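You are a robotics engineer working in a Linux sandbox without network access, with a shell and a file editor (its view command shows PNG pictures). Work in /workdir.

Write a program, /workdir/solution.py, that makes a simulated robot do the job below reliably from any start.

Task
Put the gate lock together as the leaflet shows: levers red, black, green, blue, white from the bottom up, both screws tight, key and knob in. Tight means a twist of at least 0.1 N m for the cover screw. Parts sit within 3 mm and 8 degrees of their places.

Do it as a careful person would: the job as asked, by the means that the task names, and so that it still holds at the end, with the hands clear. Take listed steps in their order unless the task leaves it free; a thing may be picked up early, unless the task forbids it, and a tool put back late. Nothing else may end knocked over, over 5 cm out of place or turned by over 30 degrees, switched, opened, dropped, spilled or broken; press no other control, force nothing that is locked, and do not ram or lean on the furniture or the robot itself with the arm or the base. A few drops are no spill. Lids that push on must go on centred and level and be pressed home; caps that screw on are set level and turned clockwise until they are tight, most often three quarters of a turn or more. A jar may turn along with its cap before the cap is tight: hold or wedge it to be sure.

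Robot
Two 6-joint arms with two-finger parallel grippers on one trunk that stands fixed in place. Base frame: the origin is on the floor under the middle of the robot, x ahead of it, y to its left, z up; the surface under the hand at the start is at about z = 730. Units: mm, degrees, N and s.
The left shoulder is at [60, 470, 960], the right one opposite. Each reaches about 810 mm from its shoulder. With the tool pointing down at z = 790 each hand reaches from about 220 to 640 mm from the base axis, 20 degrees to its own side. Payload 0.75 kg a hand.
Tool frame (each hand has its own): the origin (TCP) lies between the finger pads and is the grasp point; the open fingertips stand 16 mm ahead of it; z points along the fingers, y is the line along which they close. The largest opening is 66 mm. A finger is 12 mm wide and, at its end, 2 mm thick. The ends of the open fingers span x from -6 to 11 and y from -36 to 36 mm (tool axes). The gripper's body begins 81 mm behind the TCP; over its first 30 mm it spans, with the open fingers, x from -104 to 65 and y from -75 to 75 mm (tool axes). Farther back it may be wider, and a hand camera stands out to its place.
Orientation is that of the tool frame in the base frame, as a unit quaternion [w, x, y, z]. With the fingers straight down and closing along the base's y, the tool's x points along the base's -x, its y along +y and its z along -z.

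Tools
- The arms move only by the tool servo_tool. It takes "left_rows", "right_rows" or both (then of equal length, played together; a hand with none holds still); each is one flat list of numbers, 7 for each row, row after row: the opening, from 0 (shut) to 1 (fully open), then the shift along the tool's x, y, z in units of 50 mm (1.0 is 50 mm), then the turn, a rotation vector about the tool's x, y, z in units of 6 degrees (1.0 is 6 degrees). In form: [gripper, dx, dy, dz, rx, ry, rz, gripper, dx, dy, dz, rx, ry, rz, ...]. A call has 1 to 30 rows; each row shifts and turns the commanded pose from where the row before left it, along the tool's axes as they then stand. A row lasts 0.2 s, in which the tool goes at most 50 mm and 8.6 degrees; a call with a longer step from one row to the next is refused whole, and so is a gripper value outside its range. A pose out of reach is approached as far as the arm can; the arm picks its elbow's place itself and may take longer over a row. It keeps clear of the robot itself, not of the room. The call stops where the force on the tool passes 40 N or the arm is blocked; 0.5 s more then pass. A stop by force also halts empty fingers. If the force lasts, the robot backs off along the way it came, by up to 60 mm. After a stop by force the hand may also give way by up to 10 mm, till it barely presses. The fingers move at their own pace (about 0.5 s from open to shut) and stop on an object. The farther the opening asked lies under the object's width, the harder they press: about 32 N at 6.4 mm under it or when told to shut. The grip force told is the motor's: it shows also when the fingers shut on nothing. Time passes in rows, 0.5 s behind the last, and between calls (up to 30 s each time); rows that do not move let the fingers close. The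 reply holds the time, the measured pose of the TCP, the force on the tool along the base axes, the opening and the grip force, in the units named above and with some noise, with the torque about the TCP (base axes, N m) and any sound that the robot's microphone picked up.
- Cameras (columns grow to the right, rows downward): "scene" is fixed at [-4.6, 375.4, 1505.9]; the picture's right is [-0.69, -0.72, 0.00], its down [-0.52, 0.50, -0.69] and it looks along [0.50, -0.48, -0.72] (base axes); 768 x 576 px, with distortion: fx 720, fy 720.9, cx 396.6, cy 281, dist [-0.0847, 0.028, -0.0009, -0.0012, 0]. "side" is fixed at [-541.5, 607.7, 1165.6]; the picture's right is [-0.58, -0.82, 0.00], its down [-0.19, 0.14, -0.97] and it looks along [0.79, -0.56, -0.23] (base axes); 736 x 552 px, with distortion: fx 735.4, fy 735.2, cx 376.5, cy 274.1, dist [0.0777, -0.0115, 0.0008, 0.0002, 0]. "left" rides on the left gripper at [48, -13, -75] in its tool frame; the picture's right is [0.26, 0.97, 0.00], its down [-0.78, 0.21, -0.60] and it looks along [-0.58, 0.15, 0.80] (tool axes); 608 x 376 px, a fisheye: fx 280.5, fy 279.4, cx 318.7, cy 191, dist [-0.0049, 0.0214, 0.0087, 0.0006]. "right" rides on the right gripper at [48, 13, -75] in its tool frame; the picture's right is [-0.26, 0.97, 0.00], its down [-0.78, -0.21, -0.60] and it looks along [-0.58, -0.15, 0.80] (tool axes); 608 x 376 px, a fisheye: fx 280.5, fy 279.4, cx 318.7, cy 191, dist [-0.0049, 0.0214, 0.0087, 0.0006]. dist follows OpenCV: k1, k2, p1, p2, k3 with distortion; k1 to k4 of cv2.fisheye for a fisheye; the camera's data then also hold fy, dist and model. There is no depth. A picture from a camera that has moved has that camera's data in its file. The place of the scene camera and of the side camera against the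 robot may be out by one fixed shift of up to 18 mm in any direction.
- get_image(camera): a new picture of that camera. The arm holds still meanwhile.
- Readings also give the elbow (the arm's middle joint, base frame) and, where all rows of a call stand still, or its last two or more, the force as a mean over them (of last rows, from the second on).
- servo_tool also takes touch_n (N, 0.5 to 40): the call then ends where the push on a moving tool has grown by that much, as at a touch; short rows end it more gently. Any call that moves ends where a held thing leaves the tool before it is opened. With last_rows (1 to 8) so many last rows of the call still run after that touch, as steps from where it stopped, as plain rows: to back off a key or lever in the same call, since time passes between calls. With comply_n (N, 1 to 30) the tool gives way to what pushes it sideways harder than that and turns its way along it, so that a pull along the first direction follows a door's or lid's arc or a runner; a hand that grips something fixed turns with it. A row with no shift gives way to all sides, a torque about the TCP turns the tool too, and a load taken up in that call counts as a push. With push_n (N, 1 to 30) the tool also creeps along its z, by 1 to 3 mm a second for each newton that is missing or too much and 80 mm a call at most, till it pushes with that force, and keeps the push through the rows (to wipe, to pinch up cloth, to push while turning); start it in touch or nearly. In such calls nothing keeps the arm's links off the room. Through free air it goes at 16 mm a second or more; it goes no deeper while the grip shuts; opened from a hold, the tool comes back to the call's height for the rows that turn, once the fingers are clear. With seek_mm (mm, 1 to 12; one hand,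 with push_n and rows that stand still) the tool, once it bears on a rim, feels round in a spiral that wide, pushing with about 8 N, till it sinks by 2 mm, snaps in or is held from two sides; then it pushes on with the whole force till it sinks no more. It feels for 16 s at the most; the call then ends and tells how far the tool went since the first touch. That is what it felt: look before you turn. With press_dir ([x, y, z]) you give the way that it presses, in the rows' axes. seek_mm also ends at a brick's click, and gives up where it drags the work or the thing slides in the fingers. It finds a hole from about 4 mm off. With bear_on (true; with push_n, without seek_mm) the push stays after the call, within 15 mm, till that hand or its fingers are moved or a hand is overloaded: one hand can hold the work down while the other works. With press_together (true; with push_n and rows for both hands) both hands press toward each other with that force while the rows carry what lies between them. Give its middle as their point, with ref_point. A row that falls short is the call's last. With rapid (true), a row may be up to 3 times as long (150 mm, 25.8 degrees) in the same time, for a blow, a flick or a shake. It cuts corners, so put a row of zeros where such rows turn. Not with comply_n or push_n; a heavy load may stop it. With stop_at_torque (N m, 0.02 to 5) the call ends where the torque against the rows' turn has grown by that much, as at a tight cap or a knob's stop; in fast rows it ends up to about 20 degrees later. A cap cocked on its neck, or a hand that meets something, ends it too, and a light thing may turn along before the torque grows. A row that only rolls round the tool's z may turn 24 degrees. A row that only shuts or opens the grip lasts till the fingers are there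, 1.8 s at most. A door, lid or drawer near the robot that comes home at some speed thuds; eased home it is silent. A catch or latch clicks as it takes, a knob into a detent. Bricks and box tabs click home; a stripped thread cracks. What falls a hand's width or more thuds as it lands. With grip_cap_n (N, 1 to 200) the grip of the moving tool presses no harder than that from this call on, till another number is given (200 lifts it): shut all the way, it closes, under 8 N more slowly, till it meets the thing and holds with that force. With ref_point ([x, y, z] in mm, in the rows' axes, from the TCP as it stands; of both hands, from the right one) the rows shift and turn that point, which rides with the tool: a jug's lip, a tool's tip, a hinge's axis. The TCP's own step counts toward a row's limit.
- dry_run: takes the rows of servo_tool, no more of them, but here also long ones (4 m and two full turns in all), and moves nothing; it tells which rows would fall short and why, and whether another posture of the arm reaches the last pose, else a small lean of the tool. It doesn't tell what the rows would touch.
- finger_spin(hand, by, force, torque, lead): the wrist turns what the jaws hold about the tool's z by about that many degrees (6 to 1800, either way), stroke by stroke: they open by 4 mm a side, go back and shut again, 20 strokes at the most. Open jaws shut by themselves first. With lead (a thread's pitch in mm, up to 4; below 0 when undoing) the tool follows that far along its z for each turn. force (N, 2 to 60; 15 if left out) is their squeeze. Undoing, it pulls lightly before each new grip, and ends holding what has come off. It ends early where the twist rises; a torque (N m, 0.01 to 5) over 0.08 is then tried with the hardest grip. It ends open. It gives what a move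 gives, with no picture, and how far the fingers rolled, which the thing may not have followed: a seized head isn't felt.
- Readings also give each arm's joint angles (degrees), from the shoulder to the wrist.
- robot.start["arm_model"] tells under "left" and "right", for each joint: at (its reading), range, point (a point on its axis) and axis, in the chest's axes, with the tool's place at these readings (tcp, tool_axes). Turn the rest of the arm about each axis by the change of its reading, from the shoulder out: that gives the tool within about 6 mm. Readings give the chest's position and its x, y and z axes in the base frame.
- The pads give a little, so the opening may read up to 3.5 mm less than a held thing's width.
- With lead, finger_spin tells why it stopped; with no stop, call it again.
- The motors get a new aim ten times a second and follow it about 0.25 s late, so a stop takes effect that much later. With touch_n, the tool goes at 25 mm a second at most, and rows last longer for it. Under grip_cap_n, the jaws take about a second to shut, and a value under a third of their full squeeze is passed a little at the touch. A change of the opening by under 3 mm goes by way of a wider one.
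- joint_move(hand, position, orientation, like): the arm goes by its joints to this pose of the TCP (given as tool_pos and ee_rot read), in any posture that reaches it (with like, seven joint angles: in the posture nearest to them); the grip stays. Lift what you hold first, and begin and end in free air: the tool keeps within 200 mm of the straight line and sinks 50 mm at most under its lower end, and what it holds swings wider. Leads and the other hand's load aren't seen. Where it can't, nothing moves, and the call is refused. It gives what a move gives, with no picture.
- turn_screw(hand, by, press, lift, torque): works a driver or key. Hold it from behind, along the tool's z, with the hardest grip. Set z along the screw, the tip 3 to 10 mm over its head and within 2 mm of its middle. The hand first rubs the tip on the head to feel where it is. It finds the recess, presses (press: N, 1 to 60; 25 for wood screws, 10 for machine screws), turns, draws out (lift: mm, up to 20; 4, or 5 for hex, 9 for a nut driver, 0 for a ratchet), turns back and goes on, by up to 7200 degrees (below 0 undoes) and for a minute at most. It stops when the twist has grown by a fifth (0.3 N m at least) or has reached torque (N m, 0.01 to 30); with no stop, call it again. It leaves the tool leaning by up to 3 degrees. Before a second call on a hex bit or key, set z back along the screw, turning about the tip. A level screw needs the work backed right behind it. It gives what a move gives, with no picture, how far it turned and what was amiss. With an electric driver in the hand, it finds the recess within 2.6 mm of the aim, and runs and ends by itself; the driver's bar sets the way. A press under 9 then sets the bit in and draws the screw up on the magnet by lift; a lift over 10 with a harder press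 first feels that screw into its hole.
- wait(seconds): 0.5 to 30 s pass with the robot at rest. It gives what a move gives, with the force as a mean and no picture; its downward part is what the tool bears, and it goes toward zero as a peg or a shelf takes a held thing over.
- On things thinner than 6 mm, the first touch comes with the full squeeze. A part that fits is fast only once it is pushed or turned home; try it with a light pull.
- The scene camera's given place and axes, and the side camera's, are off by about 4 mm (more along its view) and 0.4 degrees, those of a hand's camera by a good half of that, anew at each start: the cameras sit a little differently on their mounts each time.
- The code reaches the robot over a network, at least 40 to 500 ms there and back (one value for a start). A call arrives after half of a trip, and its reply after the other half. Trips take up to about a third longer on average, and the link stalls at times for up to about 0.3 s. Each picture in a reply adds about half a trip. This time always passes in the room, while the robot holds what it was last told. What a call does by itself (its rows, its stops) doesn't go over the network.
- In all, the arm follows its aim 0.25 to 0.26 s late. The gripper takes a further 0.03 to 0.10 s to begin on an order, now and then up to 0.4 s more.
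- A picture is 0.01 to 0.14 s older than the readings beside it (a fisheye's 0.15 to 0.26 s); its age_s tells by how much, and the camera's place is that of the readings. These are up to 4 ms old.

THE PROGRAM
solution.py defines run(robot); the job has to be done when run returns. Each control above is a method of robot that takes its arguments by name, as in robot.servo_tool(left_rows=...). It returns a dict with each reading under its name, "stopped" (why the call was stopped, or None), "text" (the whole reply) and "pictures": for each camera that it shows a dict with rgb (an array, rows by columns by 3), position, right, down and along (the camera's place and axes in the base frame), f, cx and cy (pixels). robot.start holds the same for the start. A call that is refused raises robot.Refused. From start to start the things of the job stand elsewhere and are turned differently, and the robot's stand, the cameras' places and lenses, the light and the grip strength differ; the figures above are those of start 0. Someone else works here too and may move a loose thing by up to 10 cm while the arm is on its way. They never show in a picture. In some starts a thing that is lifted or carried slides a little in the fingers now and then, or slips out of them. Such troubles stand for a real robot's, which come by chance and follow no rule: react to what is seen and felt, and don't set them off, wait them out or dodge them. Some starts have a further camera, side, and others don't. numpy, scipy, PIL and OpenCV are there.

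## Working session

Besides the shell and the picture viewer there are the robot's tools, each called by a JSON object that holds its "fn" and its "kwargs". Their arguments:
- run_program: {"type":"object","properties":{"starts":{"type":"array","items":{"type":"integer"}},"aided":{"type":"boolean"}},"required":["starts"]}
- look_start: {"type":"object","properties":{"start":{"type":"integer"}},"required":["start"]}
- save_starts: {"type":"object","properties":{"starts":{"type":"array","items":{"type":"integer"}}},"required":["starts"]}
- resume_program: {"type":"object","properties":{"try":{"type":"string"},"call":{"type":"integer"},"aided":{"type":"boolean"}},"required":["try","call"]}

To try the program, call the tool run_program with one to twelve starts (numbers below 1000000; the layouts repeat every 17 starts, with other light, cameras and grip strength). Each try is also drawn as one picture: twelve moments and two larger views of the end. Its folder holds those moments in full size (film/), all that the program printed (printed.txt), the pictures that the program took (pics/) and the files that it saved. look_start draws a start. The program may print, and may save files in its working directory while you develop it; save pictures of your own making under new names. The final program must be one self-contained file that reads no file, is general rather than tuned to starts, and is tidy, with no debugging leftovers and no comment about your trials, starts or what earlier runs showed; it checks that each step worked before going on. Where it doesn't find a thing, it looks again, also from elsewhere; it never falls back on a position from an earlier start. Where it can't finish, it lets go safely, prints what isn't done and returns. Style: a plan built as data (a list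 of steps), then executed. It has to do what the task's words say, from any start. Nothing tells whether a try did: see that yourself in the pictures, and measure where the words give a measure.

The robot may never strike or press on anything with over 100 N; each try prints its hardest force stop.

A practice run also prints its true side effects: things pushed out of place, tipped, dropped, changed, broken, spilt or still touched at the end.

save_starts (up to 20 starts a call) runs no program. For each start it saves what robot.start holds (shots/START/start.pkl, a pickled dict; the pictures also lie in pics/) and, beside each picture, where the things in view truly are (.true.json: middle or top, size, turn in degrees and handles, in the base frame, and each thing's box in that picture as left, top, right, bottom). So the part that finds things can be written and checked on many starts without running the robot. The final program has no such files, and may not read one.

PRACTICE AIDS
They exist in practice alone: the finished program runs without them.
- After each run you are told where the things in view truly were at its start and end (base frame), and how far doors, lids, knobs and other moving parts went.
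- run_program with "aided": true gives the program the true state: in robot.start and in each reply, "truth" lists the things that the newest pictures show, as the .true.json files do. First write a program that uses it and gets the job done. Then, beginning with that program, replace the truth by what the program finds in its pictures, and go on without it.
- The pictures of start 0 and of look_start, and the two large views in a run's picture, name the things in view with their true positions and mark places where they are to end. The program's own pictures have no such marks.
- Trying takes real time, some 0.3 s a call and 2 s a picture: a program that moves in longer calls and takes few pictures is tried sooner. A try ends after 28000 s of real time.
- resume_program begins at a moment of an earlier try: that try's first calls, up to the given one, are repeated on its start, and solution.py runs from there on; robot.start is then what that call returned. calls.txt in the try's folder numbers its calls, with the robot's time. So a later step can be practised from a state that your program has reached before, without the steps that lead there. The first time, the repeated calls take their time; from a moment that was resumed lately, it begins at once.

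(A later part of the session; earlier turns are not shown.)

```bash
cd /workdir; cat src/75_routes.py src/80_skills.py
```

```text
# ---------------------------------------------------------------- choosing hands, grasps and ways

HOVER = 40          # how far above its grasp a hand looks at a part
RELEASE = 5         # how much wider than the part the fingers open inside the case
MEETING = shift(380, 0, 940)    # where one hand gives a thing to the other
BACK_OFF = 80       # from how far the other hand comes for it


class Setback(Exception):
    """A step didn't work this time."""


@dataclass
class Move:
    """One hand takes a part by a grasp and brings it to a pose."""
    arm: Arm
    grasp: Grasp
    start: np.ndarray
    goal: np.ndarray
    cost: float
    final: bool


class Planner:
    def __init__(self, scene):
        self.scene = scene

    def pose_cost(self, arm, tool, grasp, payload, solids):
        """How awkward a hand's pose is; infinite where it is out of reach or has no room."""
        tilt = abs(tool[2, 1])
        if tilt > 0.8 or tool[2, 2] > 0 or np.linalg.norm(wrist_reach(arm.hand, tool)) > UPPER_ARM + FOREARM + 10:
            return math.inf
        qs = np.array([arm.joints(raised(tool, by)) for by in (0, HOVER)])
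        margin = min((qs - JOINT_LOW).min(), (JOINT_HIGH - qs).min()) + grasp.leeway
        if margin < 1.5:
            return math.inf
        points = apply(raised(tool, 1.5), hand_points(grasp.width + RELEASE))
        if points[:, 2].min() < TABLE - grasp.leeway:
            return math.inf
        room = grasp.leeway + self.scene.clearance(points, solids, 10)
        overload = max(0, arm.load(tool, payload) + 0.04 - LIFTING_LIMIT)
        return math.inf if room < 0.3 else 8 / margin + 2 / room + (qs[0, 5] / 150) ** 2 + 30 * overload + 10 * tilt**2

    def holds(self, thing, pose, choices=None, without=None):
        """For each hand and grasp that can hold a part at a pose: the cost, and the best of its equal poses."""
        solids, found = self.scene.obstacles(thing, without), {}
        poses = [pose @ turn("z", degrees) for degrees in thing.turns]
        for arm, grasp in choices or itertools.product(self.scene.arms, thing.grasps):
            payload = thing.payload(inv(grasp.pose))
            costs = [self.pose_cost(arm, pose @ grasp.pose, grasp, payload, solids) for pose in poses]
            if min(costs) < math.inf:
                found[arm, grasp] = min(costs) + grasp.cost / 2, poses[int(np.argmin(costs))]
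        return dict(sorted(found.items(), key=lambda item: item[1][0]))

    def first_holds(self, thing):
        """How a part can be taken where it is; if it is in a hand already, that hold alone."""
        if isinstance(thing.holder, Arm):
            return {(thing.holder, Grasp(inv(thing.local), thing.holder.held_width, leeway=2.5)): (0, thing.pose)}
        return self.holds(thing, thing.pose)

    @staticmethod
    def join(starts, goals, final=False):
        moves = [Move(*key, start, goals[key][1], cost + goals[key][0], final)
                 for key, (cost, start) in starts.items() if key in goals]
        return min(moves, key=lambda move: move.cost, default=None)

    def room(self, thing):
        """A map of how much bare table there is around each place, for a part."""
        return gaps(~self.scene.clutter.bare | footprints(self.scene.solids(thing)))

    def free_spots(self, thing):
        """Level poses of a part on the bare table, roomy ones between the arms first."""
        room, spots = self.room(thing), []
        outline = thing.shape.points[::len(thing.shape.points) // 80 + 1]
        for x, y, yaw in itertools.product(range(270, 580, 25), range(-600, 351, 25),
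                                           range(0, 360 // len(thing.turns), 45)):
            pose = shift(x, y, TABLE) @ turn("z", yaw) @ shift(*-thing.shape.middle[:2])
            gap = min(45, look_up(room, apply(pose, outline)).min())
            if gap > 16:
                spots.append((math.hypot(x - 360, 1.5 * y) - 4 * gap, pose))
        return [pose for _, pose in sorted(spots, key=lambda spot: spot[0])]

    def next_move(self, thing, goal):
        """The move to the goal, or to a spot from which the part can be taken up in a better way."""
        starts = self.first_holds(thing)
        best = starts and self.join(starts, self.holds(thing, goal, list(starts)), True)
        if not starts or best and best.cost < 8:
            return best or None
        goals = self.holds(thing, goal)
        spots = self.free_spots(thing) if goals else []
        if best:
            return self.by_way_of(thing, spots[:60], starts, goals, 5, best.cost - 4) or best
        return self.by_way_of(thing, spots, starts, goals, 5) or self.by_way_of(thing, spots, starts, goals, None)

    def by_way_of(self, thing, spots, starts, goals, choices, least=math.inf):
        """The move to the spot from which the part is best taken on, with so many of the best holds at each end."""
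        best, chances = None, 60
        for spot in spots:
            first = self.join(starts, self.holds(thing, spot, list(starts)[:choices]))
            second = first and self.join(self.holds(thing, spot, list(goals)[:choices]), goals)
            if second and first.cost + second.cost < least:
                best, least = first, first.cost + second.cost
            chances -= best is not None
            if not chances:
                break
        return best

    def move_aside(self, thing, away_from=None):
        """The move of a part to a free spot."""
        starts = self.first_holds(thing)
        spots = [spot for spot in (self.free_spots(thing) if starts else [])
                 if away_from is None or thing.distance(spot, away_from) > thing.shape.radius + 60]
        moves = (self.join(starts, self.holds(thing, spot, list(starts))) for spot in spots)
        return min(itertools.islice(filter(None, moves), 8), key=lambda move: move.cost, default=None)

    def blocker(self, thing):
        """A loose part without which the hands could get at this one."""
        loose = [other for other in self.scene.things.values()
                 if other is not thing and other.loose and other.holder is None and other.pose is not None
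                 and other.shape is not DRIVER]
        for other in sorted(loose, key=lambda other: other.distance(other.pose, thing.pose))[:4]:
            if self.holds(thing, thing.pose, without=other):
                return other
        return None

    def slide(self, thing, cost, limit):
        """The cheapest shift of a thing over the table that runs into nothing and keeps it near its home."""
        points, solids = apply(thing.pose, thing.shape.points[::5]), self.scene.obstacles(thing)
        least, steps = self.scene.clearance(points, solids, 6) - 0.5, [np.zeros(3)]
        for x, y in circle(0, 0, 1, 24):
            for step in np.outer(np.arange(4, 100, 4), (x, y, 0)):
                if self.scene.clearance(points + step, solids, 6) < least:
                    break
                if thing.distance(shift(*step) @ thing.pose, thing.home) < limit:
                    steps.append(step)
        return min(steps, key=lambda step: cost(step) + 0.1 * np.linalg.norm(step))

    def viewpoints(self, arm, point):
        """Poses from which a hand's camera looks down on a place from three sides."""
        for yaw in bearing(arm.hand, point) + np.array([-40, 40, 0]):
            poses = [shift(*point[:2], TABLE) @ turn("z", yaw) @ turn("y", lean) @ DOWN @ shift(25, 0, -210)
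                     for lean in (15, 0, -15, -30, -40)]
            yield from [pose for pose in poses if joint_margin(arm.hand, pose) > 5 and pose[0, 3] < 560][:1]

    def driver_arm(self):
        """The arm that is best placed to raise the screwdriver and to work on the case."""
        case, driver = self.scene.things["case"], self.scene.things["screwdriver"]
        return min(self.scene.arms, key=lambda arm: reach(arm.hand, case.pose[:3, 3])
                   + reach(arm.hand, apply(driver.home, DRIVER_TIP)))

    @staticmethod
    def stance(arms, head, length):
        """The hand that can stand most upright with its TCP so far over a screw's head, and its axes there."""
        for lean in range(25):
            for arm in sorted(arms, key=lambda arm: reach(arm.hand, head)):
                axes = turn("z", bearing(arm.hand, head)) @ turn("y", -lean) @ DOWN
                if arm.joints(shift(*head + 14 * UP) @ axes @ shift(z=-length))[2] > 27:
                    return arm, axes
        raise Setback("the screw is out of reach")

    def side_view(self, arm, screw):
        """The nearest pose from which a hand's camera sees a screw's head from the side."""
        head, solids = apply(screw.pose, SCREW_HEAD), self.scene.obstacles()
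        others = self.scene.obstacles(screw.holder, self.scene.things["screwdriver"])
        stands = ((250, 35), (280, 35), (310, 35), (340, 35), (340, 25), (380, 25), (420, 25))
        for (distance, lean), azimuth in itertools.product(stands, (0, 15, -15, 30, -30, 45, -45)):
            pose = (shift(*head) @ turn("z", bearing(arm.hand, head) + azimuth) @ turn("y", -lean) @ DOWN
                    @ shift(distance / 2, 0, -0.866 * distance) @ shift(*-arm.mount[:3, 3]))
            back = shift(*-100 * unit((head - SHOULDERS[arm.hand]) * (1, 1, 0)) + 30 * UP) @ pose
            points = np.concatenate([apply(place, hand_points(OPENING)) for place in (pose, back)])
            sight = np.linspace(head, apply(pose, arm.mount[:3, 3]), 40)
            if (min(joint_margin(arm.hand, pose), joint_margin(arm.hand, back)) > 4
                    and self.scene.clearance(points, solids, 20) > 15 and self.scene.clearance(sight, others, 9) > 8):
                return pose, back
        raise Setback("the other hand can't get a look at the screw")

    def meeting(self, thing, taker, choices):
        """The pose above the table at which a held thing is best handed over, and the taker's grasp."""
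        giver, options = thing.holder, []
        side, own = np.sign(SHOULDERS[giver.hand][1]), apply(inv(thing.local), hand_points(giver.width + 20))
        for grasp in choices:
            other = apply(grasp.pose, hand_points(grasp.width + 20))
            gap = np.linalg.norm(own[:, None] - other, axis=2).min()
            for lean, roll in itertools.product((30, 45, 60), range(0, 360, 30)) if gap > 15 else ():
                pose = MEETING @ turn("x", -side * lean) @ DOWN @ turn("z", roll) @ thing.local
                margin = min(joint_margin(arm.hand, pose @ hold @ shift(z=-back))
                             for arm, hold in ((giver, inv(thing.local)), (taker, grasp.pose)) for back in (0, BACK_OFF))
                across = side * (pose @ grasp.pose)[1, 2]
                options.append((min(margin, 30) + min(gap, 40) + 40 * across - grasp.cost, pose, grasp))
        return max(options, key=lambda option: option[0])[1:]

    @staticmethod
    def swing(tool, tip):
        """Poses that turn a hand upright over the origin, where the tip of the screwdriver in it stays."""
        length, start = np.linalg.norm(tip - PADS), math.degrees(math.atan2(*(tip - PADS)[::2]))
        lean = untwist(inv(tool) @ upright(tool))[3:]
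        return [frame(tool[:3, :3]) @ twist(np.r_[0, 0, 0, k * lean])
                @ shift(*-PADS - apply(turn("y", (1 - k) * start), (0, tip[1], length)))
                for k in np.linspace(0, 1, 2 + int(abs(start) / 7))]

    def route(self, arm, goal):
        """Joint angles that lead up, across and down to the goal, clear of everything."""
        points = hand_points(arm.width)[::3]
        if arm.held is not None:
            points = np.r_[points, apply(arm.held.local, arm.held.shape.points[::12])]
        solids, ends = self.scene.obstacles(arm.held), (arm.pose, goal)
        lows = [apply(pose, points)[:, 2].min() for pose in ends]
        for height in range(50, 200, 15):
            tops = [raised(pose, max(0, TABLE + height - low)) for pose, low in zip(ends, lows)]
            across = np.linspace(*(arm.joints(pose) for pose in tops), 14)
            swept = np.concatenate([apply(arm.true_pose(q), points) for q in across])
            if self.scene.clearance(swept, solids, 15) > 14 and swept[:, 2].min() > TABLE + 25:
                break
        up, down = ([arm.joints(raised(pose, by)) for by in np.arange(0, top[2, 3] - pose[2, 3], 30)]
                    for pose, top in zip(ends, tops))
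        return up[1:] + [across[0], across[-1]] + down[::-1]

    def peek(self, arm, pose, base):
        """A pose beside the given one, no heavier to hold, from which the base shows past the part in the hand."""
        def showing(tool):
            camera, points = tool @ arm.mount, apply(base.pose, base.shape.points[::4])
            x, y, z = apply(inv(camera), points).T
            seen = (np.abs(x) < 1.4 * z) & (np.abs(y) < 0.75 * z)
            for shape, place in [(arm.held.shape, tool @ arm.held.local), *finger_shadows(tool, arm.width)]:
                seen &= ~shape.hides(apply(inv(place), camera[:3, 3]), apply(inv(place), points))
            return seen.sum()

        heaviest = max(LIFTING_LIMIT, arm.load(pose, arm.lag.payload) - 0.03)
        poses = [shift(x, y) @ pose for x, y in circle(0, 0, 110, 16)]
        return max((pose for pose in poses if joint_margin(arm.hand, pose) > 3
                    and arm.load(pose, arm.lag.payload) < heaviest), key=showing)


# ---------------------------------------------------------------- skills

PARKING = {"left": shift(330, 440, 930) @ DOWN, "right": shift(330, -500, 930) @ DOWN}
# Places (x, y), headings and leans from which the hands' cameras cover the table.
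OVERVIEWS = {
    "left": [(400, 100, 0, 15), (450, 160, 30, 15), (550, 220, 30, 0), (350, 330, 0, 15)],
    "right": [(300, -20, 0, 15), (500, -200, 0, 15), (500, -260, 60, 15), (500, -440, 60, 15), (300, -560, 90, 15)]}


class Hands:
    """Looking, picking and placing, each checked."""

    def __init__(self, robot):
        self.robot = robot
        self.arms = {hand: Arm(robot, hand) for hand in SHOULDERS}
        self.scene = Scene(list(self.arms.values()))
        self.planner = Planner(self.scene)
        self.driver_home = self.driver_hold = None

    @staticmethod
    def check(stopped):
        if stopped:
            raise Setback(stopped)

    def other(self, arm):
        return next(other for other in self.scene.arms if other is not arm)

    def park(self, arm):
        if np.linalg.norm(arm.offset_to(PARKING[arm.hand])) > 60:
            self.check(arm.follow(self.planner.route(arm, PARKING[arm.hand])))

    def travel(self, arm, goal):
        self.park(self.other(arm))
        self.check(arm.follow(self.planner.route(arm, goal), rest=1))

    def approach(self, glide, goal, heights):
        """Come down through free air in steps, each making up for what the one before left."""
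        for height in heights:
            self.check(glide.arm.line(glide.above(goal, height)))

    def lower(self, arm, goal, patience=2):
        """Feel down to the goal in steps so short that a stop takes a few newtons. Returns the height that is left."""
        left, stalls = -arm.offset_to(goal)[2], 0
        while left > 1 and stalls < patience:
            height = max(left - 4.5 - stalls, -0.3 - 2 * stalls)
            self.check(arm.line(raised(goal, height), free=False))
            before, left = left, -arm.offset_to(goal)[2]
            stalls = stalls + 1 if before - left < 1.8 else 0
        return left

    def grope(self, arm, goal, left, radius):
        """Slide a part that is held up round a circle under a light push. Returns whether it sank."""
        ring = [shift(x, y, left - 3) @ goal for x, y in np.r_[[(0, 0)], circle(0, 0, radius, 8), [(radius, 0)]]]
        self.check(arm.line(*ring, raised(goal, left - 3), free=False))
        return left + arm.offset_to(goal)[2] > 1.5

    def feel_in(self, arm, goal, enough):
        """Lower a part into its seat, feeling for the way wherever it is held up. Returns the height that is left."""
        left, radii = self.lower(arm, goal, 1), [1.2, 2.0, 2.8]
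        while left > enough and radii:
            if self.grope(arm, goal, left, radii[0]):
                goal = shift(*-0.7 * arm.offset_to(goal)[:2]) @ goal
            else:
                radii.pop(0)
            left = self.lower(arm, goal, 1)
        return self.lower(arm, goal) if left <= enough else left

    def lift(self, arm, height):
        goal = raised(arm.pose, height)
        self.check(arm.line(raised(arm.pose, 4), goal, pace=20, rest=1, free=arm.held is None))
        if arm.offset_to(goal)[2] > 6:
            self.check(arm.line(goal, pace=20, rest=1))

    # Looking

    def view(self, arm, pose):
        if arm.held is None:
            arm.opening = OPENING
        self.travel(arm, pose)
        return arm.look()

    def overview(self, arm):
        return [self.view(arm, shift(x, y, 960) @ turn("z", yaw) @ turn("y", lean) @ DOWN)
                for x, y, yaw, lean in OVERVIEWS[arm.hand]]

    def views_of(self, point):
        """Pictures of a place, taken one by one by the nearest free hand."""
        arm = min(self.scene.arms, key=lambda arm: (arm.held is not None, reach(arm.hand, point)))
        return (self.view(arm, pose) for pose in self.planner.viewpoints(arm, point))

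    def locate(self, name):
        """A thing, looked for if need be: around where it was, then all over the table, then again from elsewhere."""
        thing, pictures = self.scene.things[name], []
        if thing.pose is not None:
            return thing
        if thing.stand:
            thing.stand.lose()
            self.locate(thing.stand.name)
        if thing.lost_at is not None:
            pictures += self.views_of(apply(thing.lost_at, thing.shape.middle))
            if pictures and self.scene.find(thing, pictures, lambda pose: thing.distance(pose, thing.lost_at) < 170,
                                            thing.loose):
                return thing
        pictures += [picture for arm in self.scene.arms if arm.held is None for picture in self.overview(arm)]
        if self.scene.find(thing, pictures):
            return thing
        for x, y in itertools.product((340, 600), (250, -50, -350)):
            pictures = pictures[-12:] + list(self.views_of(np.array([x, y, TABLE])))
            if self.scene.find(thing, pictures):
                return thing
        thing.misses.clear()
        raise Setback(f"the {name} is nowhere to be seen")

    def expect(self, thing, picture, *slack):
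        if not self.scene.see(thing, picture, *slack):
            thing.lose()
            raise Setback(f"the {thing.name} isn't where it was")

    def look_at_held(self, arm, swing=15):
        """A part that has swung in the fingers by more than so many degrees calls for a new plan."""
        thing, before, picture = arm.held, arm.held.local, arm.look()
        if not self.scene.see_held(thing, picture):
            raise Setback(f"the {thing.name} doesn't show between the fingers")
        if np.linalg.norm(untwist(inv(before) @ thing.local)[3:]) > swing:
            raise Setback(f"the {thing.name} has swung in the fingers")
        return picture

    # Picking and placing

    def reach_for(self, thing, move):
        """Bring the open fingers around a part."""
        arm, grasp = move.arm, move.grasp
        thing.put(move.start, thing.holder)
        arm.opening = min(grasp.width + (RELEASE if thing.holder else 10), OPENING)
        goal = thing.pose @ grasp.pose
        glide = Glide(arm, goal, way=UP - goal[2, 1] * goal[:3, 1])
        self.travel(arm, glide.above(goal, HOVER))
        picture = arm.look()
        thing.misses.append(thing.pose)
        self.expect(thing, picture, np.hypot((3, 3, 0.7, 0.4, 0.4, 3), np.divide(thing.wobble, 2)))
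        thing.misses.pop()
        goal = thing.pose @ grasp.pose
        if thing.nearly_round:
            self.scene.see_turn(thing, picture)
            move.grasp = Grasp(inv(thing.pose) @ goal, grasp.width)
        self.approach(glide, goal, [20])
        if thing.shape.radius < 20:
            before = thing.pose
            self.expect(thing, arm.look(), (1.5, 1.5, 0.7, 0.3, 0.3, 1))
            goal = shift(*(thing.pose - before)[:3, 3]) @ goal
        self.approach(glide, goal, (12, 5))
        if self.lower(arm, goal) > 3:
            self.lift(arm, HOVER)
            raise Setback(f"something holds the fingers off the {thing.name}")

    def take_hold(self, thing, move):
        self.reach_for(thing, move)
        arm, grasp = move.arm, move.grasp
        arm.grip(0)
        if not grips(arm, grasp.width):
            arm.grip(grasp.width + RELEASE)
            self.lift(arm, HOVER)
            thing.lose()
            raise Setback(f"the fingers missed the {thing.name}")
        thing.holder, thing.local = arm, squared_up(inv(arm.pose) @ thing.pose, grasp)
        thing.landmark = None
        arm.hold(thing, grasp.width)

    def drag(self, arm, step):
        """Slide what the hand holds over the table."""
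        goal = shift(*step) @ arm.pose
        self.check(arm.line(goal, pace=5, rest=1, free=False))

    def pick(self, thing, move):
        """A part that is too heavy to lift so far out is first drawn nearer."""
        arm = move.arm
        self.take_hold(thing, move)
        if arm.load(arm.pose, arm.lag.payload) > LIFTING_LIMIT:
            self.drag(arm, self.planner.slide(thing, lambda step: 500 * max(
                LIFTING_LIMIT - 0.03, arm.load(shift(*step) @ arm.pose, arm.lag.payload)), 100))
        self.lift(arm, 45)
        picture = self.look_at_held(arm, 180)
        if thing.nearly_round:
            self.scene.see_turn(thing, picture, 45)

    def let_go(self, arm, pose, holder=None):
        arm.grip(arm.held_width + (RELEASE if holder and holder.name == "case" else 2 * RELEASE))
        arm.held.put(pose, holder)
        arm.hold(None)
        self.lift(arm, HOVER)

    def put_down(self, thing, move):
        """Set a part on the table, to take it up anew."""
        arm = move.arm
        glide = Glide(arm, move.goal @ inv(thing.local), thing.local)
        self.travel(arm, glide.above(move.goal @ inv(thing.local), 25))
        self.look_at_held(arm)
        goal = move.goal @ inv(thing.local)
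        self.approach(glide, goal, (13, 6))
        if self.lower(arm, goal) > 5:
            raise Setback(f"something lies where the {thing.name} was to be set down")
        self.let_go(arm, level(thing.pose, TABLE) @ inv(level(move.goal, TABLE)) @ move.goal)
        thing.home = thing.pose

    def fetch(self, name, goal):
        """Get a part into a hand that can bring it to the goal, by way of the table if need be."""
        for _ in range(6):
            thing = self.locate(name)
            move = self.planner.next_move(thing, goal)
            if move is None:
                self.make_room(thing)
            elif thing.holder is not move.arm:
                self.pick(thing, move)
            elif move.final:
                return move
            else:
                self.put_down(thing, move)
        raise Setback(f"no grasp brings the {name} to its place")

    def make_room(self, thing):
        if self.planner.first_holds(thing):
            raise Setback(f"the hands can't get at the {thing.name}'s place")
        other = self.planner.blocker(thing)
        move = other and self.planner.move_aside(other, thing.pose)
        if not move:
            thing.lose()
            raise Setback(f"the hands can't get at the {thing.name}")
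        self.pick(other, move)
        self.put_down(other, move)

    # The screwdriver

    def take_driver(self, driver):
        """Pick the screwdriver up near its butt."""
        holds = self.planner.holds(driver, driver.pose, itertools.product([self.planner.driver_arm()], driver.grasps))
        move = self.planner.join(holds, holds)
        if move is None:
            raise Setback("the hands can't get at the screwdriver")
        self.take_hold(driver, move)
        if self.driver_home is None:
            self.driver_home, self.driver_hold = driver.pose, move.arm.pose
        self.lift(move.arm, 45)

    def hand_over(self, thing, choices):
        """Give a held thing to the other hand, which takes it by one of the grasps."""
        giver, taker = thing.holder, self.other(thing.holder)
        pose, grasp = self.planner.meeting(thing, taker, choices)
        taker.opening = grasp.width + 20
        self.travel(giver, pose @ inv(thing.local))
        self.look_at_held(giver, 180)
        self.check(taker.follow(self.planner.route(taker, thing.pose @ grasp.pose @ shift(z=-BACK_OFF)), rest=1))
        dbg('  meet', giver.q, taker.q, untwist(grasp.pose))
        own = thing.local
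        for back in (35, 8, 0):
            if not self.scene.see_offered(thing, taker.look()):
                break
            self.check(taker.line(thing.pose @ grasp.pose @ shift(z=-back), pace=15, rest=1))
            dbg('  near', back, untwist(inv(thing.pose @ grasp.pose) @ taker.pose))
        else:
            taker.grip(0)
        if grips(taker, grasp.width):
            thing.put(taker.pose @ squared_up(inv(taker.pose) @ thing.pose, grasp), taker)
            taker.hold(thing, grasp.width)
        else:
            thing.local = own
        free = giver if thing.holder is taker else taker
        free.grip(free.width + 20)
        free.hold(None)
        self.check(free.line(free.pose @ shift(z=-BACK_OFF), pace=20))
        if free is taker:
            raise Setback(f"the other hand didn't get the {thing.name}")

    def raise_driver(self):
        """Get the screwdriver into a hand, along the tool's z. The other hand holds it while the grip is changed."""
        driver, arm = self.locate("screwdriver"), self.planner.driver_arm()
        if driver.holder is None:
            self.take_driver(driver)
        for _ in range(5):
            self.look_at_held(driver.holder, 180)
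            ends = apply(driver.local, [DRIVER_TIP, (-66, 0, 0)])
            dbg('  tip', driver.holder.hand, ends)
            if driver.holder is arm and np.abs(ends[:, :2]).max() < 10:
                return driver
            self.hand_over(driver, DRIVER_BY_NECK if driver.holder is arm else DRIVER_FROM_BEHIND)
        raise Setback("the screwdriver won't stand straight in the hand")

    def lay_driver(self, driver):
        """Set the screwdriver's tip where it lay and lower the handle, which turns in the fingers."""
        arm, tool = driver.holder, self.driver_hold
        spot, tip = apply(self.driver_home, DRIVER_TIP), apply(driver.local, DRIVER_TIP)
        lying = PADS + unit(apply(inv(tool), spot) - PADS) * np.linalg.norm(tip - PADS)
        path = [shift(*spot) @ pose for pose in self.planner.swing(tool, lying)[::-1]]
        self.travel(arm, raised(path[0], 25))
        self.check(arm.line(raised(path[0], 8)))
        height = self.lower(arm, raised(path[0], -8), 1) - 8
        self.check(arm.line(*(raised(pose, height - 3) for pose in path[:-1]), raised(path[-1], 5), pace=15, rest=1,
                            free=False))
        self.lower(arm, path[-1])
        self.let_go(arm, self.driver_home)
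        if not self.scene.see(driver, arm.look(), (8, 8, 1, 0.3, 1, 4)):
            driver.lose()

    def recover(self):
        """After a setback: note a part that has slipped out, and come clear of the work."""
        for arm in self.scene.arms:
            arm.send([], rest=1)
            if arm.held is not None and arm.width < max(arm.held_width / 3, 1.5):
                back = arm.offset_to(arm.came_from)
                arm.held.put(shift(*back * 60 / max(120, np.linalg.norm(back))) @ arm.held.pose)
                arm.held.lose()
                arm.hold(None)
            if arm.held is None and arm.opening < arm.width - 2:
                arm.grip(arm.width + RELEASE)
            if arm.pose[2, 3] < TABLE + 110:
                arm.line(raised(arm.pose, HOVER), pace=20, rest=1)


def grips(arm, width):
    return max(width - 4.5, 1.5) < arm.width < width + 2


def squared_up(local, grasp):
    """A part's pose in the hand once the closing fingers have centred it."""
    x, _, z, _, swing, _ = untwist(inv(FINGERTIP) @ local @ grasp.pose @ FINGERTIP)
    return FINGERTIP @ twist(np.array([x, 0, z, 0, swing, 0])) @ inv(grasp.pose @ FINGERTIP)
```

```bash
cd /workdir; cat src/50_arm.py src/55_calibration.py src/60_parts.py
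```

```text
# ---------------------------------------------------------------- the arms

OPENING = 66.0
FINGERTIP = shift(3.8, 0, 16)      # the middle of the fingers' end edges, in the tool's axes
PADS = np.array([3.8, 0, 4])       # where the pads meet the screwdriver's handle
LIFTING_LIMIT = 1.58        # under a greater load the shoulder can hold and lower, but not lift
STILL = np.array([0.04, 0.03, 0.06, 0.06, 0.03, 0.1])      # smaller turns of the joints aren't attempted
# Unknown errors of an arm: joint zeros, give under load, the hand's seat and the shoulder's place.
ERROR_SIGMA = np.r_[1.5, 1.5, 1.5, 3, 3, 3, 0.01, 0.6, 0.6, 1, 1, 0.01, 0.4, 0.4, 0.4, 0.2, 0.2, 0.2, 2, 2, 3]


NO_PAYLOAD = 0.0, (0, 0, 0)


def joint_twists(hand, q, payload=NO_PAYLOAD):
    """The twist that a degree of each joint gives (6 x 6, base axes), and the load that each bears.

    The payload is a mass in kg and its place in the tool's axes.
    """
    frames = joint_frames(hand, q)
    axes = np.array([f[:3, k] for f, k in zip(frames, JOINT_AXES)])
    places = np.array([f[:3, 3] for f in frames[:6]])
    masses = ((1, 0.35, places[2]), (3, 0.35, places[4]), (5, 0.8, apply(frames[6], (0, 0, -120))),
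              (5, payload[0], apply(frames[6], payload[1])))
    levers = sum(mass * (np.arange(6) <= last)[:, None] * (place - places) for last, mass, place in masses)
    load = (levers[:, 0] * axes[:, 1] - levers[:, 1] * axes[:, 0]) / 600
    return np.r_[np.radians(np.cross(places, axes)).T, axes.T], load


class Lag:
    """A Kalman filter for how far the soft joints trail their aim.

    Its state: each joint's friction and sag, and the twist by which the robot's own aim lies off ours.
    """
    FRICTION = np.array([0.15, 0.21, 0.15, 0.11, 0.18, 0.1])
    LOADED_FRICTION = np.array([0.0, 0.57, 0.45, 0.4, 0.45, 0.0])
    SAG = np.array([0.0, 1.25, 0.7, 1.0, 1.0, 0.0])
    JITTER = np.repeat([0.35, 0.12], 3)

    def __init__(self, hand):
        self.hand, self.payload = hand, NO_PAYLOAD
        self.state = np.r_[np.ones(6), -self.SAG, np.zeros(6)]
        self.covariance = np.diag(np.repeat([0.15, 0.15, 0], 6) ** 2)

    def terms(self, q, direction):
        twists, load = joint_twists(self.hand, q, self.payload)
        friction = direction * (self.FRICTION + self.LOADED_FRICTION * np.abs(load))
        steady = np.linalg.solve(twists.T @ twists + 1e-3 * np.eye(6), twists.T)
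        return np.c_[np.diag(friction), np.diag(load), steady]

    def predict(self, q, direction):
        return np.clip(self.terms(q, direction) @ self.state, -5, 5)

    def take_up(self, payload):
        self.covariance[:12, :12] += np.eye(12) * (0.15 * (payload[0] - self.payload[0])) ** 2
        self.payload = payload

    def lose_aim(self, q):
        """The robot's aim is only known to within the joints' friction."""
        spread = joint_twists(self.hand, q)[0] * (0.15, 0.4, 0.3, 0.1, 0.15, 0.1)
        self.covariance[12:], self.covariance[:, 12:] = 0, 0
        self.covariance[12:, 12:] = spread @ spread.T

    def wander(self, pose, sigma):
        spread = adjoint(pose) * sigma
        self.covariance[12:, 12:] += spread @ spread.T

    def learn(self, q, direction, lag):
        """From the joints that were meant to move. Returns the twist by which our aim is to be set right."""
        terms, lag = self.terms(q, direction)[direction != 0], lag[direction != 0]
        jitter = terms[:, 12:] @ adjoint(forward(self.hand, q)) * self.JITTER
        spread = self.covariance @ terms.T
        gain = spread @ np.linalg.inv(terms @ spread + jitter @ jitter.T + 0.03**2 * np.eye(len(terms)))
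        self.state += gain @ np.clip(lag - terms @ self.state, -3, 3)
        self.covariance -= gain @ spread.T
        self.covariance = (self.covariance + self.covariance.T) / 2
        offset, self.state[12:] = self.state[12:].copy(), 0
        return twist(-offset)


class Arm:
    """One arm. Joint angles are as the readings tell them; poses are true ones, after calibration."""

    def __init__(self, robot, hand):
        self.robot, self.hand = robot, hand
        self.errors = np.zeros(len(ERROR_SIGMA))
        self.read(robot.start)
        self.given_mount = inv(forward(hand, self.q)) @ self.camera_pose(robot.start["pictures"][hand])
        self.mount = self.given_mount
        self.opening, self.held, self.held_width, self.as_gripped = OPENING, None, 0, None
        self.table_colour, self.came_from = None, self.pose
        self.lag = Lag(hand)
        self.guess_aim()
        self.first_picture = Picture(self, robot.start["pictures"][hand])

    @staticmethod
    def camera_pose(data):
        axes = Rotation.from_matrix(np.array([data["right"], data["down"], data["along"]]).T)
        return frame(axes.as_matrix(), data["position"])

    def read(self, reply):
        """The joint readings are coarse; the tool's position refines them."""
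        q = np.delete(reply[self.hand + "_joint angles"], 2) * JOINT_SIGNS[self.hand]
        pose = forward(self.hand, q)
        slopes = (adjoint(shift(*-pose[:3, 3])) @ joint_twists(self.hand, q)[0])[:3]
        misfit = np.array(reply[self.hand + "_tool_pos"]) - pose[:3, 3]
        self.q = q + slopes.T @ np.linalg.solve(slopes @ slopes.T + 2 * np.eye(3), misfit)
        self.width = reply[self.hand + "_width"]
        self.force = np.array(reply[self.hand + "_force"])
        self.twist = -np.dot(reply[self.hand + "_wrist_torque"], pose[:3, 2])
        self.reply = reply

    def look(self):
        """A picture is older than its readings, so the arm first gets time to come to rest."""
        time.sleep(0.4)
        data = self.robot.get_image(camera=self.hand)["pictures"][self.hand]
        self.q = inverse(self.hand, self.camera_pose(data) @ inv(self.given_mount))
        return Picture(self, data)

    def true_pose(self, q):
        e = self.errors
        bent = q + e[:6] + e[6:12] * joint_twists(self.hand, q)[1]
        return shift(*e[18:]) @ forward(self.hand, bent) @ twist(e[12:18])

    def error_twists(self, q):
        """The twist of the tool that each of the errors gives, in base axes."""
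        twists, load = joint_twists(self.hand, q)
        return np.c_[twists, twists * load, adjoint(self.true_pose(q)), np.eye(6)[:, :3]]

    @property
    def pose(self):
        return self.true_pose(self.q)

    def joints(self, pose):
        e = self.errors
        bent = inverse(self.hand, shift(*-e[18:]) @ pose @ inv(twist(e[12:18])))
        return bent - e[:6] - e[6:12] * joint_twists(self.hand, bent - e[:6])[1]

    def load(self, pose, payload):
        return joint_twists(self.hand, self.joints(pose), payload)[1][1]

    def offset_to(self, pose):
        return pose[:3, 3] - self.pose[:3, 3]

    def aim_for(self, q):
        return q + self.lag.predict(q, self.direction)

    def guess_aim(self):
        """At the start and after a stop the arm has sunk from its aim until friction holds it."""
        self.direction = np.array([0, 0.9, 0.6, 0, 0, 0])
        self.lag.lose_aim(self.q)
        self.aim = self.aim_for(self.q)

    def row_count(self, start, goal, pace=49):
        step = untwist(inv(forward(self.hand, start)) @ forward(self.hand, goal))
        return step, max(1, math.ceil(max(np.linalg.norm(step[:3]) / pace, np.linalg.norm(step[3:]) / 8.5)))

    def rows_to(self, aim):
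        step, count = self.row_count(self.aim, aim)
        if count > 1:
            return [row for part in np.linspace(self.aim, aim, count + 1)[1:] for row in self.rows_to(part)]
        self.aim = aim
        self.lag.wander(forward(self.hand, aim), np.repeat([math.hypot(0.27, np.linalg.norm(step[:3]) / 90), 0.04], 3))
        return [np.r_[step[:3] / 50, step[3:] / 6]]

    def play(self, rows, **options):
        """Returns why the robot stopped, or None."""
        for k in range(0, len(rows), 30):
            flat = [float(value) for row in rows[k:k + 30] for value in (self.opening / OPENING, *row)]
            self.read(self.robot.servo_tool(**{self.hand + "_rows": flat}, **options))
            stopped = self.reply["stopped"]
            if stopped:
                break
        else:
            stopped = "the arm didn't follow" if np.abs(self.aim - self.q).max() > 12 else None
        if stopped:
            self.guess_aim()
        return stopped

    def send(self, aims, rest=0, **options):
        return self.play([row for aim in aims for row in self.rows_to(aim)] + [np.zeros(6)] * rest, **options)

    def roll(self, degrees, pace=24, rest=0, **options):
        """Turn only the last joint."""
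        count = math.ceil(abs(degrees) / pace)
        self.aim = self.aim + np.eye(6)[5] * degrees
        self.lag.wander(self.pose, np.repeat([0.27, 0.04], 3) * math.sqrt(count))
        return self.play([np.eye(6)[5] * degrees / count / 6] * count + [np.zeros(6)] * rest, **options)

    def follow(self, path, pace=45, rest=0, free=True):
        """Go through joint angles at pace mm a row, taking up each joint's friction where it turns back.

        A move through free air also teaches how the joints lag.
        """
        q, aims, run, self.came_from = self.q, [], np.zeros(6), self.pose
        for goal in path:
            change = goal - q
            self.direction = np.sign(change) * (np.abs(change) > STILL)
            run = np.where(run * change > 0, run, 0) + change
            count = self.row_count(q, goal, pace)[1]
            aims += list(np.linspace(self.aim_for(q), self.aim_for(goal), count + 1)[1:])
            q = goal
        stopped = self.send(aims, rest)
        miss = np.linalg.norm((forward(self.hand, q) - forward(self.hand, self.q))[:3, 3])
        straining = self.direction[1] < 0 and self.load(self.pose, self.lag.payload) > LIFTING_LIMIT - 0.06
        if not stopped and (miss < 1.8 or free and not straining):
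            stuck = (run + self.q - q) * self.direction < 0.03
            correction = self.lag.learn(self.q, self.direction, self.aim - self.q + 0.08 * stuck * self.direction)
            self.aim = inverse(self.hand, correction @ forward(self.hand, self.aim))
        return stopped

    def line(self, *poses, **options):
        """Move along straight lines through the poses."""
        path, here = [], self.pose
        for pose in poses:
            step = untwist(inv(here) @ pose)
            count = max(1, math.ceil(np.linalg.norm(step[:3]) / 44))
            path += [self.joints(here @ twist(step * k / count)) for k in range(1, count + 1)]
            here = pose
        return self.follow(path, **options)

    def hold(self, thing, width=0):
        self.held, self.held_width, self.as_gripped = thing, width, thing and thing.local
        self.lag.take_up(NO_PAYLOAD if thing is None else thing.payload(thing.local))

    def grip(self, opening):
        self.opening = float(np.clip(opening, 0, OPENING))
        return self.send([], rest=1)


class Glide:
    """A straight way down for a point of the tool. A slight tilt fades out on it, so that no joint comes to stick."""
    BRISK = np.array([0.2, 0.3, 0.7, 0.5, 0.7])     # the least turns that the joints follow well
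    RATE, TOP = 0.18, 22                            # degrees of tilt for each mm of height, up to this height

    def __init__(self, arm, goal, pivot=FINGERTIP, way=UP):
        self.arm, self.pivot, self.way = arm, pivot[:3, 3], way / way[2]

        def briskness(tilt):
            self.tilt = tilt
            low, high, top = (arm.joints(self.above(goal, height)) for height in (0, 5, self.TOP))
            change = (low - high)[:5] / self.BRISK
            return min(change[1], *np.abs(change)) + min(0, *top - JOINT_LOW, *JOINT_HIGH - top)

        self.tilt = max(circle(0, 0, self.RATE, 16), key=briskness)

    def above(self, goal, height):
        point, tilt = apply(goal, self.pivot), min(height, self.TOP) * self.tilt
        return shift(*point + height * self.way) @ twist(np.r_[0, 0, 0, tilt, 0]) @ shift(*-point) @ goal

    def offset(self, goal):
        return apply(goal, self.pivot) - apply(self.arm.pose, self.pivot)


# ---------------------------------------------------------------- calibration

UNEXPLAINED = np.array([0.3, 0.3, 0.3, 0.2, 0.2, 0.2])   # what the arm's model leaves over, at the tool


def seat_camera(arm, pictures):
    """Find where the camera sits on the hand: the open fingers are what stays dark in all its pictures."""
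    picture = Picture(arm, dict(pictures[0].data, rgb=np.max([picture.rgb for picture in pictures], 0)))
    guess = Guess(finger_pair(picture.width), picture.tool, picture.pose, (3, 3, 3, 0.2, 0.2, 0.2), behind_fingers=False)
    fits = [guess.refine([picture], np.r_[start, 0, 0, 0], (16, 12, 8, 5, 3, 2, 2))
            for start in itertools.product((-4.5, 0, 4.5), repeat=3)]
    arm.mount = inv(max(fits, key=lambda fit: fit.score).pose) @ picture.pose


@dataclass(eq=False)
class Landmark:
    """A thing while it lies level at a known height and isn't moved."""
    pose: np.ndarray


class Calibration:
    """Least squares over all sightings of landmarks, for the arms' errors and the landmarks' places."""

    def __init__(self, arms):
        self.arms, self.sightings = list(arms), []
        self.covariance = np.diag(np.tile(ERROR_SIGMA, len(self.arms)) ** 2)

    def columns(self, arm):
        return np.arange(len(ERROR_SIGMA)) + self.arms.index(arm) * len(ERROR_SIGMA)

    def doubt(self, picture, pose):
        """How far off a thing at this pose may seem in the picture, in its own axes."""
        slopes = adjoint(inv(pose)) @ picture.arm.error_twists(picture.q)
        columns = self.columns(picture.arm)
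        return np.sqrt(np.diag(slopes @ self.covariance[np.ix_(columns, columns)] @ slopes.T)
                       + adjoint(inv(pose) @ picture.tool) ** 2 @ UNEXPLAINED**2)

    def add(self, picture, landmark, fit):
        seen, information = inv(picture.tool) @ fit.pose, fit.information / 4
        carry = adjoint(seen)
        slack = carry.T @ np.diag(UNEXPLAINED**-2) @ carry
        weight = information - information @ np.linalg.solve(information + slack, information)
        self.sightings.append((picture.arm, picture.q, landmark, seen, weight))

    def solve(self, rounds=2):
        landmarks = list(dict.fromkeys(sighting[2] for sighting in self.sightings))
        count, level = len(self.covariance), [0, 1, 5]
        prior = np.r_[np.tile(ERROR_SIGMA, len(self.arms)) ** -2, np.full(3 * len(landmarks), 1e-4)]
        for _ in range(rounds):
            errors = np.concatenate([arm.errors for arm in self.arms] + [np.zeros(3 * len(landmarks))])
            rows = []
            for arm, q, landmark, seen, weight in self.sightings:
                back = inv(landmark.pose)
                rows.append((np.r_[self.columns(arm), count + 3 * landmarks.index(landmark) + np.arange(3)],
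                             np.c_[adjoint(back) @ arm.error_twists(q), -np.eye(6)[:, level]],
                             untwist(back @ arm.true_pose(q) @ seen), weight))
            step = None
            for _ in range(4):
                normal, gradient = np.diag(prior), prior * errors
                for columns, slopes, misfit, weight in rows:
                    left = np.zeros(6) if step is None else misfit + slopes @ step[columns]
                    weighted = slopes.T @ weight / (1 + left @ weight @ left / 12)
                    normal[np.ix_(columns, columns)] += weighted @ slopes
                    gradient[columns] += weighted @ misfit
                step = -np.linalg.solve(normal, gradient)
            for arm in self.arms:
                arm.errors = arm.errors + step[self.columns(arm)]
            for landmark, (x, y, yaw) in zip(landmarks, step[count:].reshape(-1, 3)):
                landmark.pose = landmark.pose @ shift(x, y) @ turn("z", yaw)
        self.covariance = np.linalg.inv(normal)[:count, :count]


# ---------------------------------------------------------------- parts and how to hold them

ANY_TURN = tuple(range(0, 360, 15))
LEANS = (-20, -10, 0, 7, 14, 21, 28, 35, 42, 49, 56)
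STEEP_LEANS = (21, 35, 45, 54, 63)


@dataclass(eq=False)
class Grasp:
    pose: np.ndarray    # of the tool, in the part's axes
    width: float
    cost: float = 0
    leeway: float = 0   # how much of the usual margins may be given up


def grasps(point, width, azimuths=(0, 180), leans=LEANS, depth=0, floor=0.0, best=5, cost=0):
    """Fingertips at a depth past a point of the part; at azimuth 0 they close along y and lean toward x."""
    x, y, z = point
    return [Grasp(shift(x, y, max(z, floor + 5 * abs(math.sin(math.radians(lean))))) @ turn("z", azimuth)
                  @ turn("y", -lean) @ DOWN @ shift(z=depth) @ inv(FINGERTIP), width,
                  cost + (abs(lean - best) / 25) ** 3)
            for azimuth in azimuths for lean in leans]


@dataclass(eq=False)
class Thing:
    name: str
    shape: Shape
    grasps: list = field(default_factory=list)
    turns: tuple = (0,)             # turns about its z that leave it the same
    rests: tuple = (frame(),)       # how it may stand on the table or on its stand
    wobble: tuple = 0               # how far from such a rest it may be
    nearly_round: bool = False      # its turn shows only from close by
    plainness: float = 1.0          # how well its edges show, against those of other things
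    loose: bool = True              # it may be carried, and so it may fall
    mass: float = 0.0
    centre: tuple = (0, 0, 0)       # of its mass
    stand: object = None            # the thing that it may stick in
    holder: object = None           # the arm or the thing that carries it
    local: np.ndarray = None        # its pose on the holder, else in the base frame
    landmark: Landmark = None
    lost_at: np.ndarray = None      # its pose when it was lost
    misses: list = field(default_factory=list)      # the poses where a close look didn't bear it out
    home: np.ndarray = None         # where it was found
    turned: float = 0               # how far it was screwed in
    fitted: list = field(default_factory=list)      # the parts that were seated in it

    @property
    def pose(self):
        """None while it isn't known."""
        if self.holder is None:
            return self.local
        carrier = self.holder.pose
        return None if carrier is None else carrier @ self.local

    def put(self, pose, holder=None):
        self.holder = holder
        self.local = pose if holder is None else inv(holder.pose) @ pose

    def lose(self):
        if self.pose is not None:
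            self.lost_at = self.pose
        self.holder = self.local = self.landmark = None

    def pieces(self, pose):
        """The corners and the kind of each of its pieces, and of those of the parts in it."""
        return ([(apply(pose, rings.reshape(-1, 3)), kind) for rings, kind in self.shape.pieces]
                + [piece for part in self.fitted for piece in part.pieces(pose @ part.local)])

    def carries(self, other):
        return other is self or isinstance(other.holder, Thing) and self.carries(other.holder)

    def distance(self, a, b):
        return np.linalg.norm((apply(a, self.shape.middle) - apply(b, self.shape.middle))[:2])

    def ruled_out(self, pose):
        return sum(self.distance(pose, miss) < 10 for miss in self.misses) > 1

    def alike(self, a, b):
        """Whether two poses differ by less than a fit can make up for."""
        points = self.shape.corners
        return any(np.abs(apply(a, points) - apply(b @ turn("z", degrees), points)).max() < 8 + self.shape.radius / 8
                   for degrees in self.turns)

    def payload(self, in_hand):
        return self.mass, apply(in_hand, self.centre)


DRIVER_BY_NECK = [Grasp(turn("x", roll) @ grasp.pose, grasp.width, grasp.cost) for roll in range(0, 360, 30)
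                  for grasp in grasps((-16, 0, 0), 24.8, leans=(-20, 0, 20), depth=12, floor=-5, best=0)]
DRIVER_FROM_BEHIND = [Grasp(shift(-68) @ turn("x", roll) @ turn("y", 90), 32) for roll in range(0, 360, 30)]
LEVERS = {"red": (5.9, -2), "black": (1.4, -7), "green": (4.4, -4), "blue": (2.8, -8), "white": (7.3, -3)}


def lock_parts():
    """Everything that is looked for, the most striking first."""
    wall_grasps = [grasp for x in (-40, -20, 20, 40) for y in (-58, 58)
                   for grasp in grasps((x, y, 19), 4, leans=LEANS[:7])]
    lever_grasps = (grasps((12, 0, -1), 30, floor=-0.8)
                    + grasps((9.5, -3, 0), 41.1, (90, 270), LEANS[:-3], floor=-0.8, cost=2))
    key_grasps = grasps((0, 0, 68), 5.8, (90, 270), depth=-9, best=15) + grasps((0, 0, 68), 35.7, depth=4, cost=3)
    driver_grasps = [Grasp(turn("x", roll) @ grasp.pose, 32, grasp.cost + 12 * (roll > 0)) for roll in range(0, 360, 30)
                     for grasp in grasps((-66, 0, 0), 32, leans=range(-35, 36, 7), depth=12, best=0)]
    # The costly grasps are for parts that lie on their sides.
    bolt_grasps = grasps((27.5, 0, 17), 25) + grasps((49.8, 0, 13), 55.2, (90, 270), STEEP_LEANS, best=45, cost=12)
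    latch_grasps = grasps((37, 0, 17), 17.5) + grasps((-68.2, -8, 8), 7.9, (90, 270), STEEP_LEANS, best=45, cost=20)
    screw_grasps = (grasps((0, 0, 21.5), 11, (0,), depth=6, best=10)
                    + grasps((0, 0, 22), 11, (0,), STEEP_LEANS, depth=2, best=45, cost=12))
    on_stand, block = (shift(z=14), frame()), Thing("key block", KEY_BLOCK, turns=(0, 180), loose=False)
    return [
        Thing("case", CASE, wall_grasps, loose=False),
        *(Thing(colour + " lever", lever(colour, *form), lever_grasps, rests=on_stand, mass=0.05, centre=(25, 0, 2))
          for colour, form in LEVERS.items()),
        Thing("cover", COVER, grasps((-18, 32, 4.5), 32, (210, 30), LEANS[:7], floor=3.4), rests=on_stand,
              wobble=(0, 0, 4, 4, 4, 0), mass=0.45),
        Thing("bolt", BOLT, bolt_grasps, mass=0.33, centre=(35, 0, 10)),
        Thing("latch", LATCH, latch_grasps, mass=0.2, centre=(17, 0, 9)),
        Thing("knob", KNOB, grasps((0, 0, 57), 46, range(0, 90, 15), depth=5, best=28), (0, 90, 180, 270),
              wobble=(0, 0, 4, 3, 3, 0), nearly_round=True, mass=0.3, centre=(0, 0, 55)),
        Thing("screwdriver", DRIVER, driver_grasps, rests=(DRIVER_REST,), wobble=(0, 0, 1, 0, 1, 0), plainness=0.7,
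              mass=0.1, centre=(-30, 0, 0)),
        block,
        Thing("key", KEY, key_grasps, rests=(), wobble=(0, 0, 1, 2, 2, 0), mass=0.05, centre=(0, 0, 40), stand=block),
        Thing("follower", FOLLOWER, grasps((0, 0, 19), 20.4, ANY_TURN), nearly_round=True, mass=0.06,
              centre=(0, 0, 12)),
        Thing("ring", RING, grasps((0, 0, 4), 18.4, (0,), floor=1.5), ANY_TURN, centre=(0, 0, 4)),
        *(Thing(name, SCREW, screw_grasps, ANY_TURN, plainness=0.6, centre=(0, 0, 15))
          for name in ("first screw", "second screw"))]


@functools.cache
def hand_points(width):
    """Points on the fingers and the gripper's body, for clearances."""
    tip, root = finger_pieces(1)[0][0][::-1]
    outline = [np.r_[ring, (ring + np.roll(ring, 1, 0))[1::2] / 2] for ring in (tip, root)]
    finger = np.concatenate([outline[0] + (outline[1] - outline[0]) * d / 73
                             for d in (0, 3, 6, 9, 12, 16, 20, 25, 31, 38, 48, 60, 73)]) + (0, width / 2, 0)
    rail = itertools.product((-24, 24), range(-75, 76, 15), (-78,))
    cameras = [(x, y, z) for x, z in ((40, -80), (55, -73), (66, -85), (-45, -88), (-75, -108), (-112, -98))
               for y in (-26, -13, 0, 13, 26)]
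    wrist = itertools.product((-30, 30), (-30, 0, 30), (-110, -140, -170, -200))
    return np.r_[finger, finger * (1, -1, 1), [*rail, *cameras, *wrist]]
```

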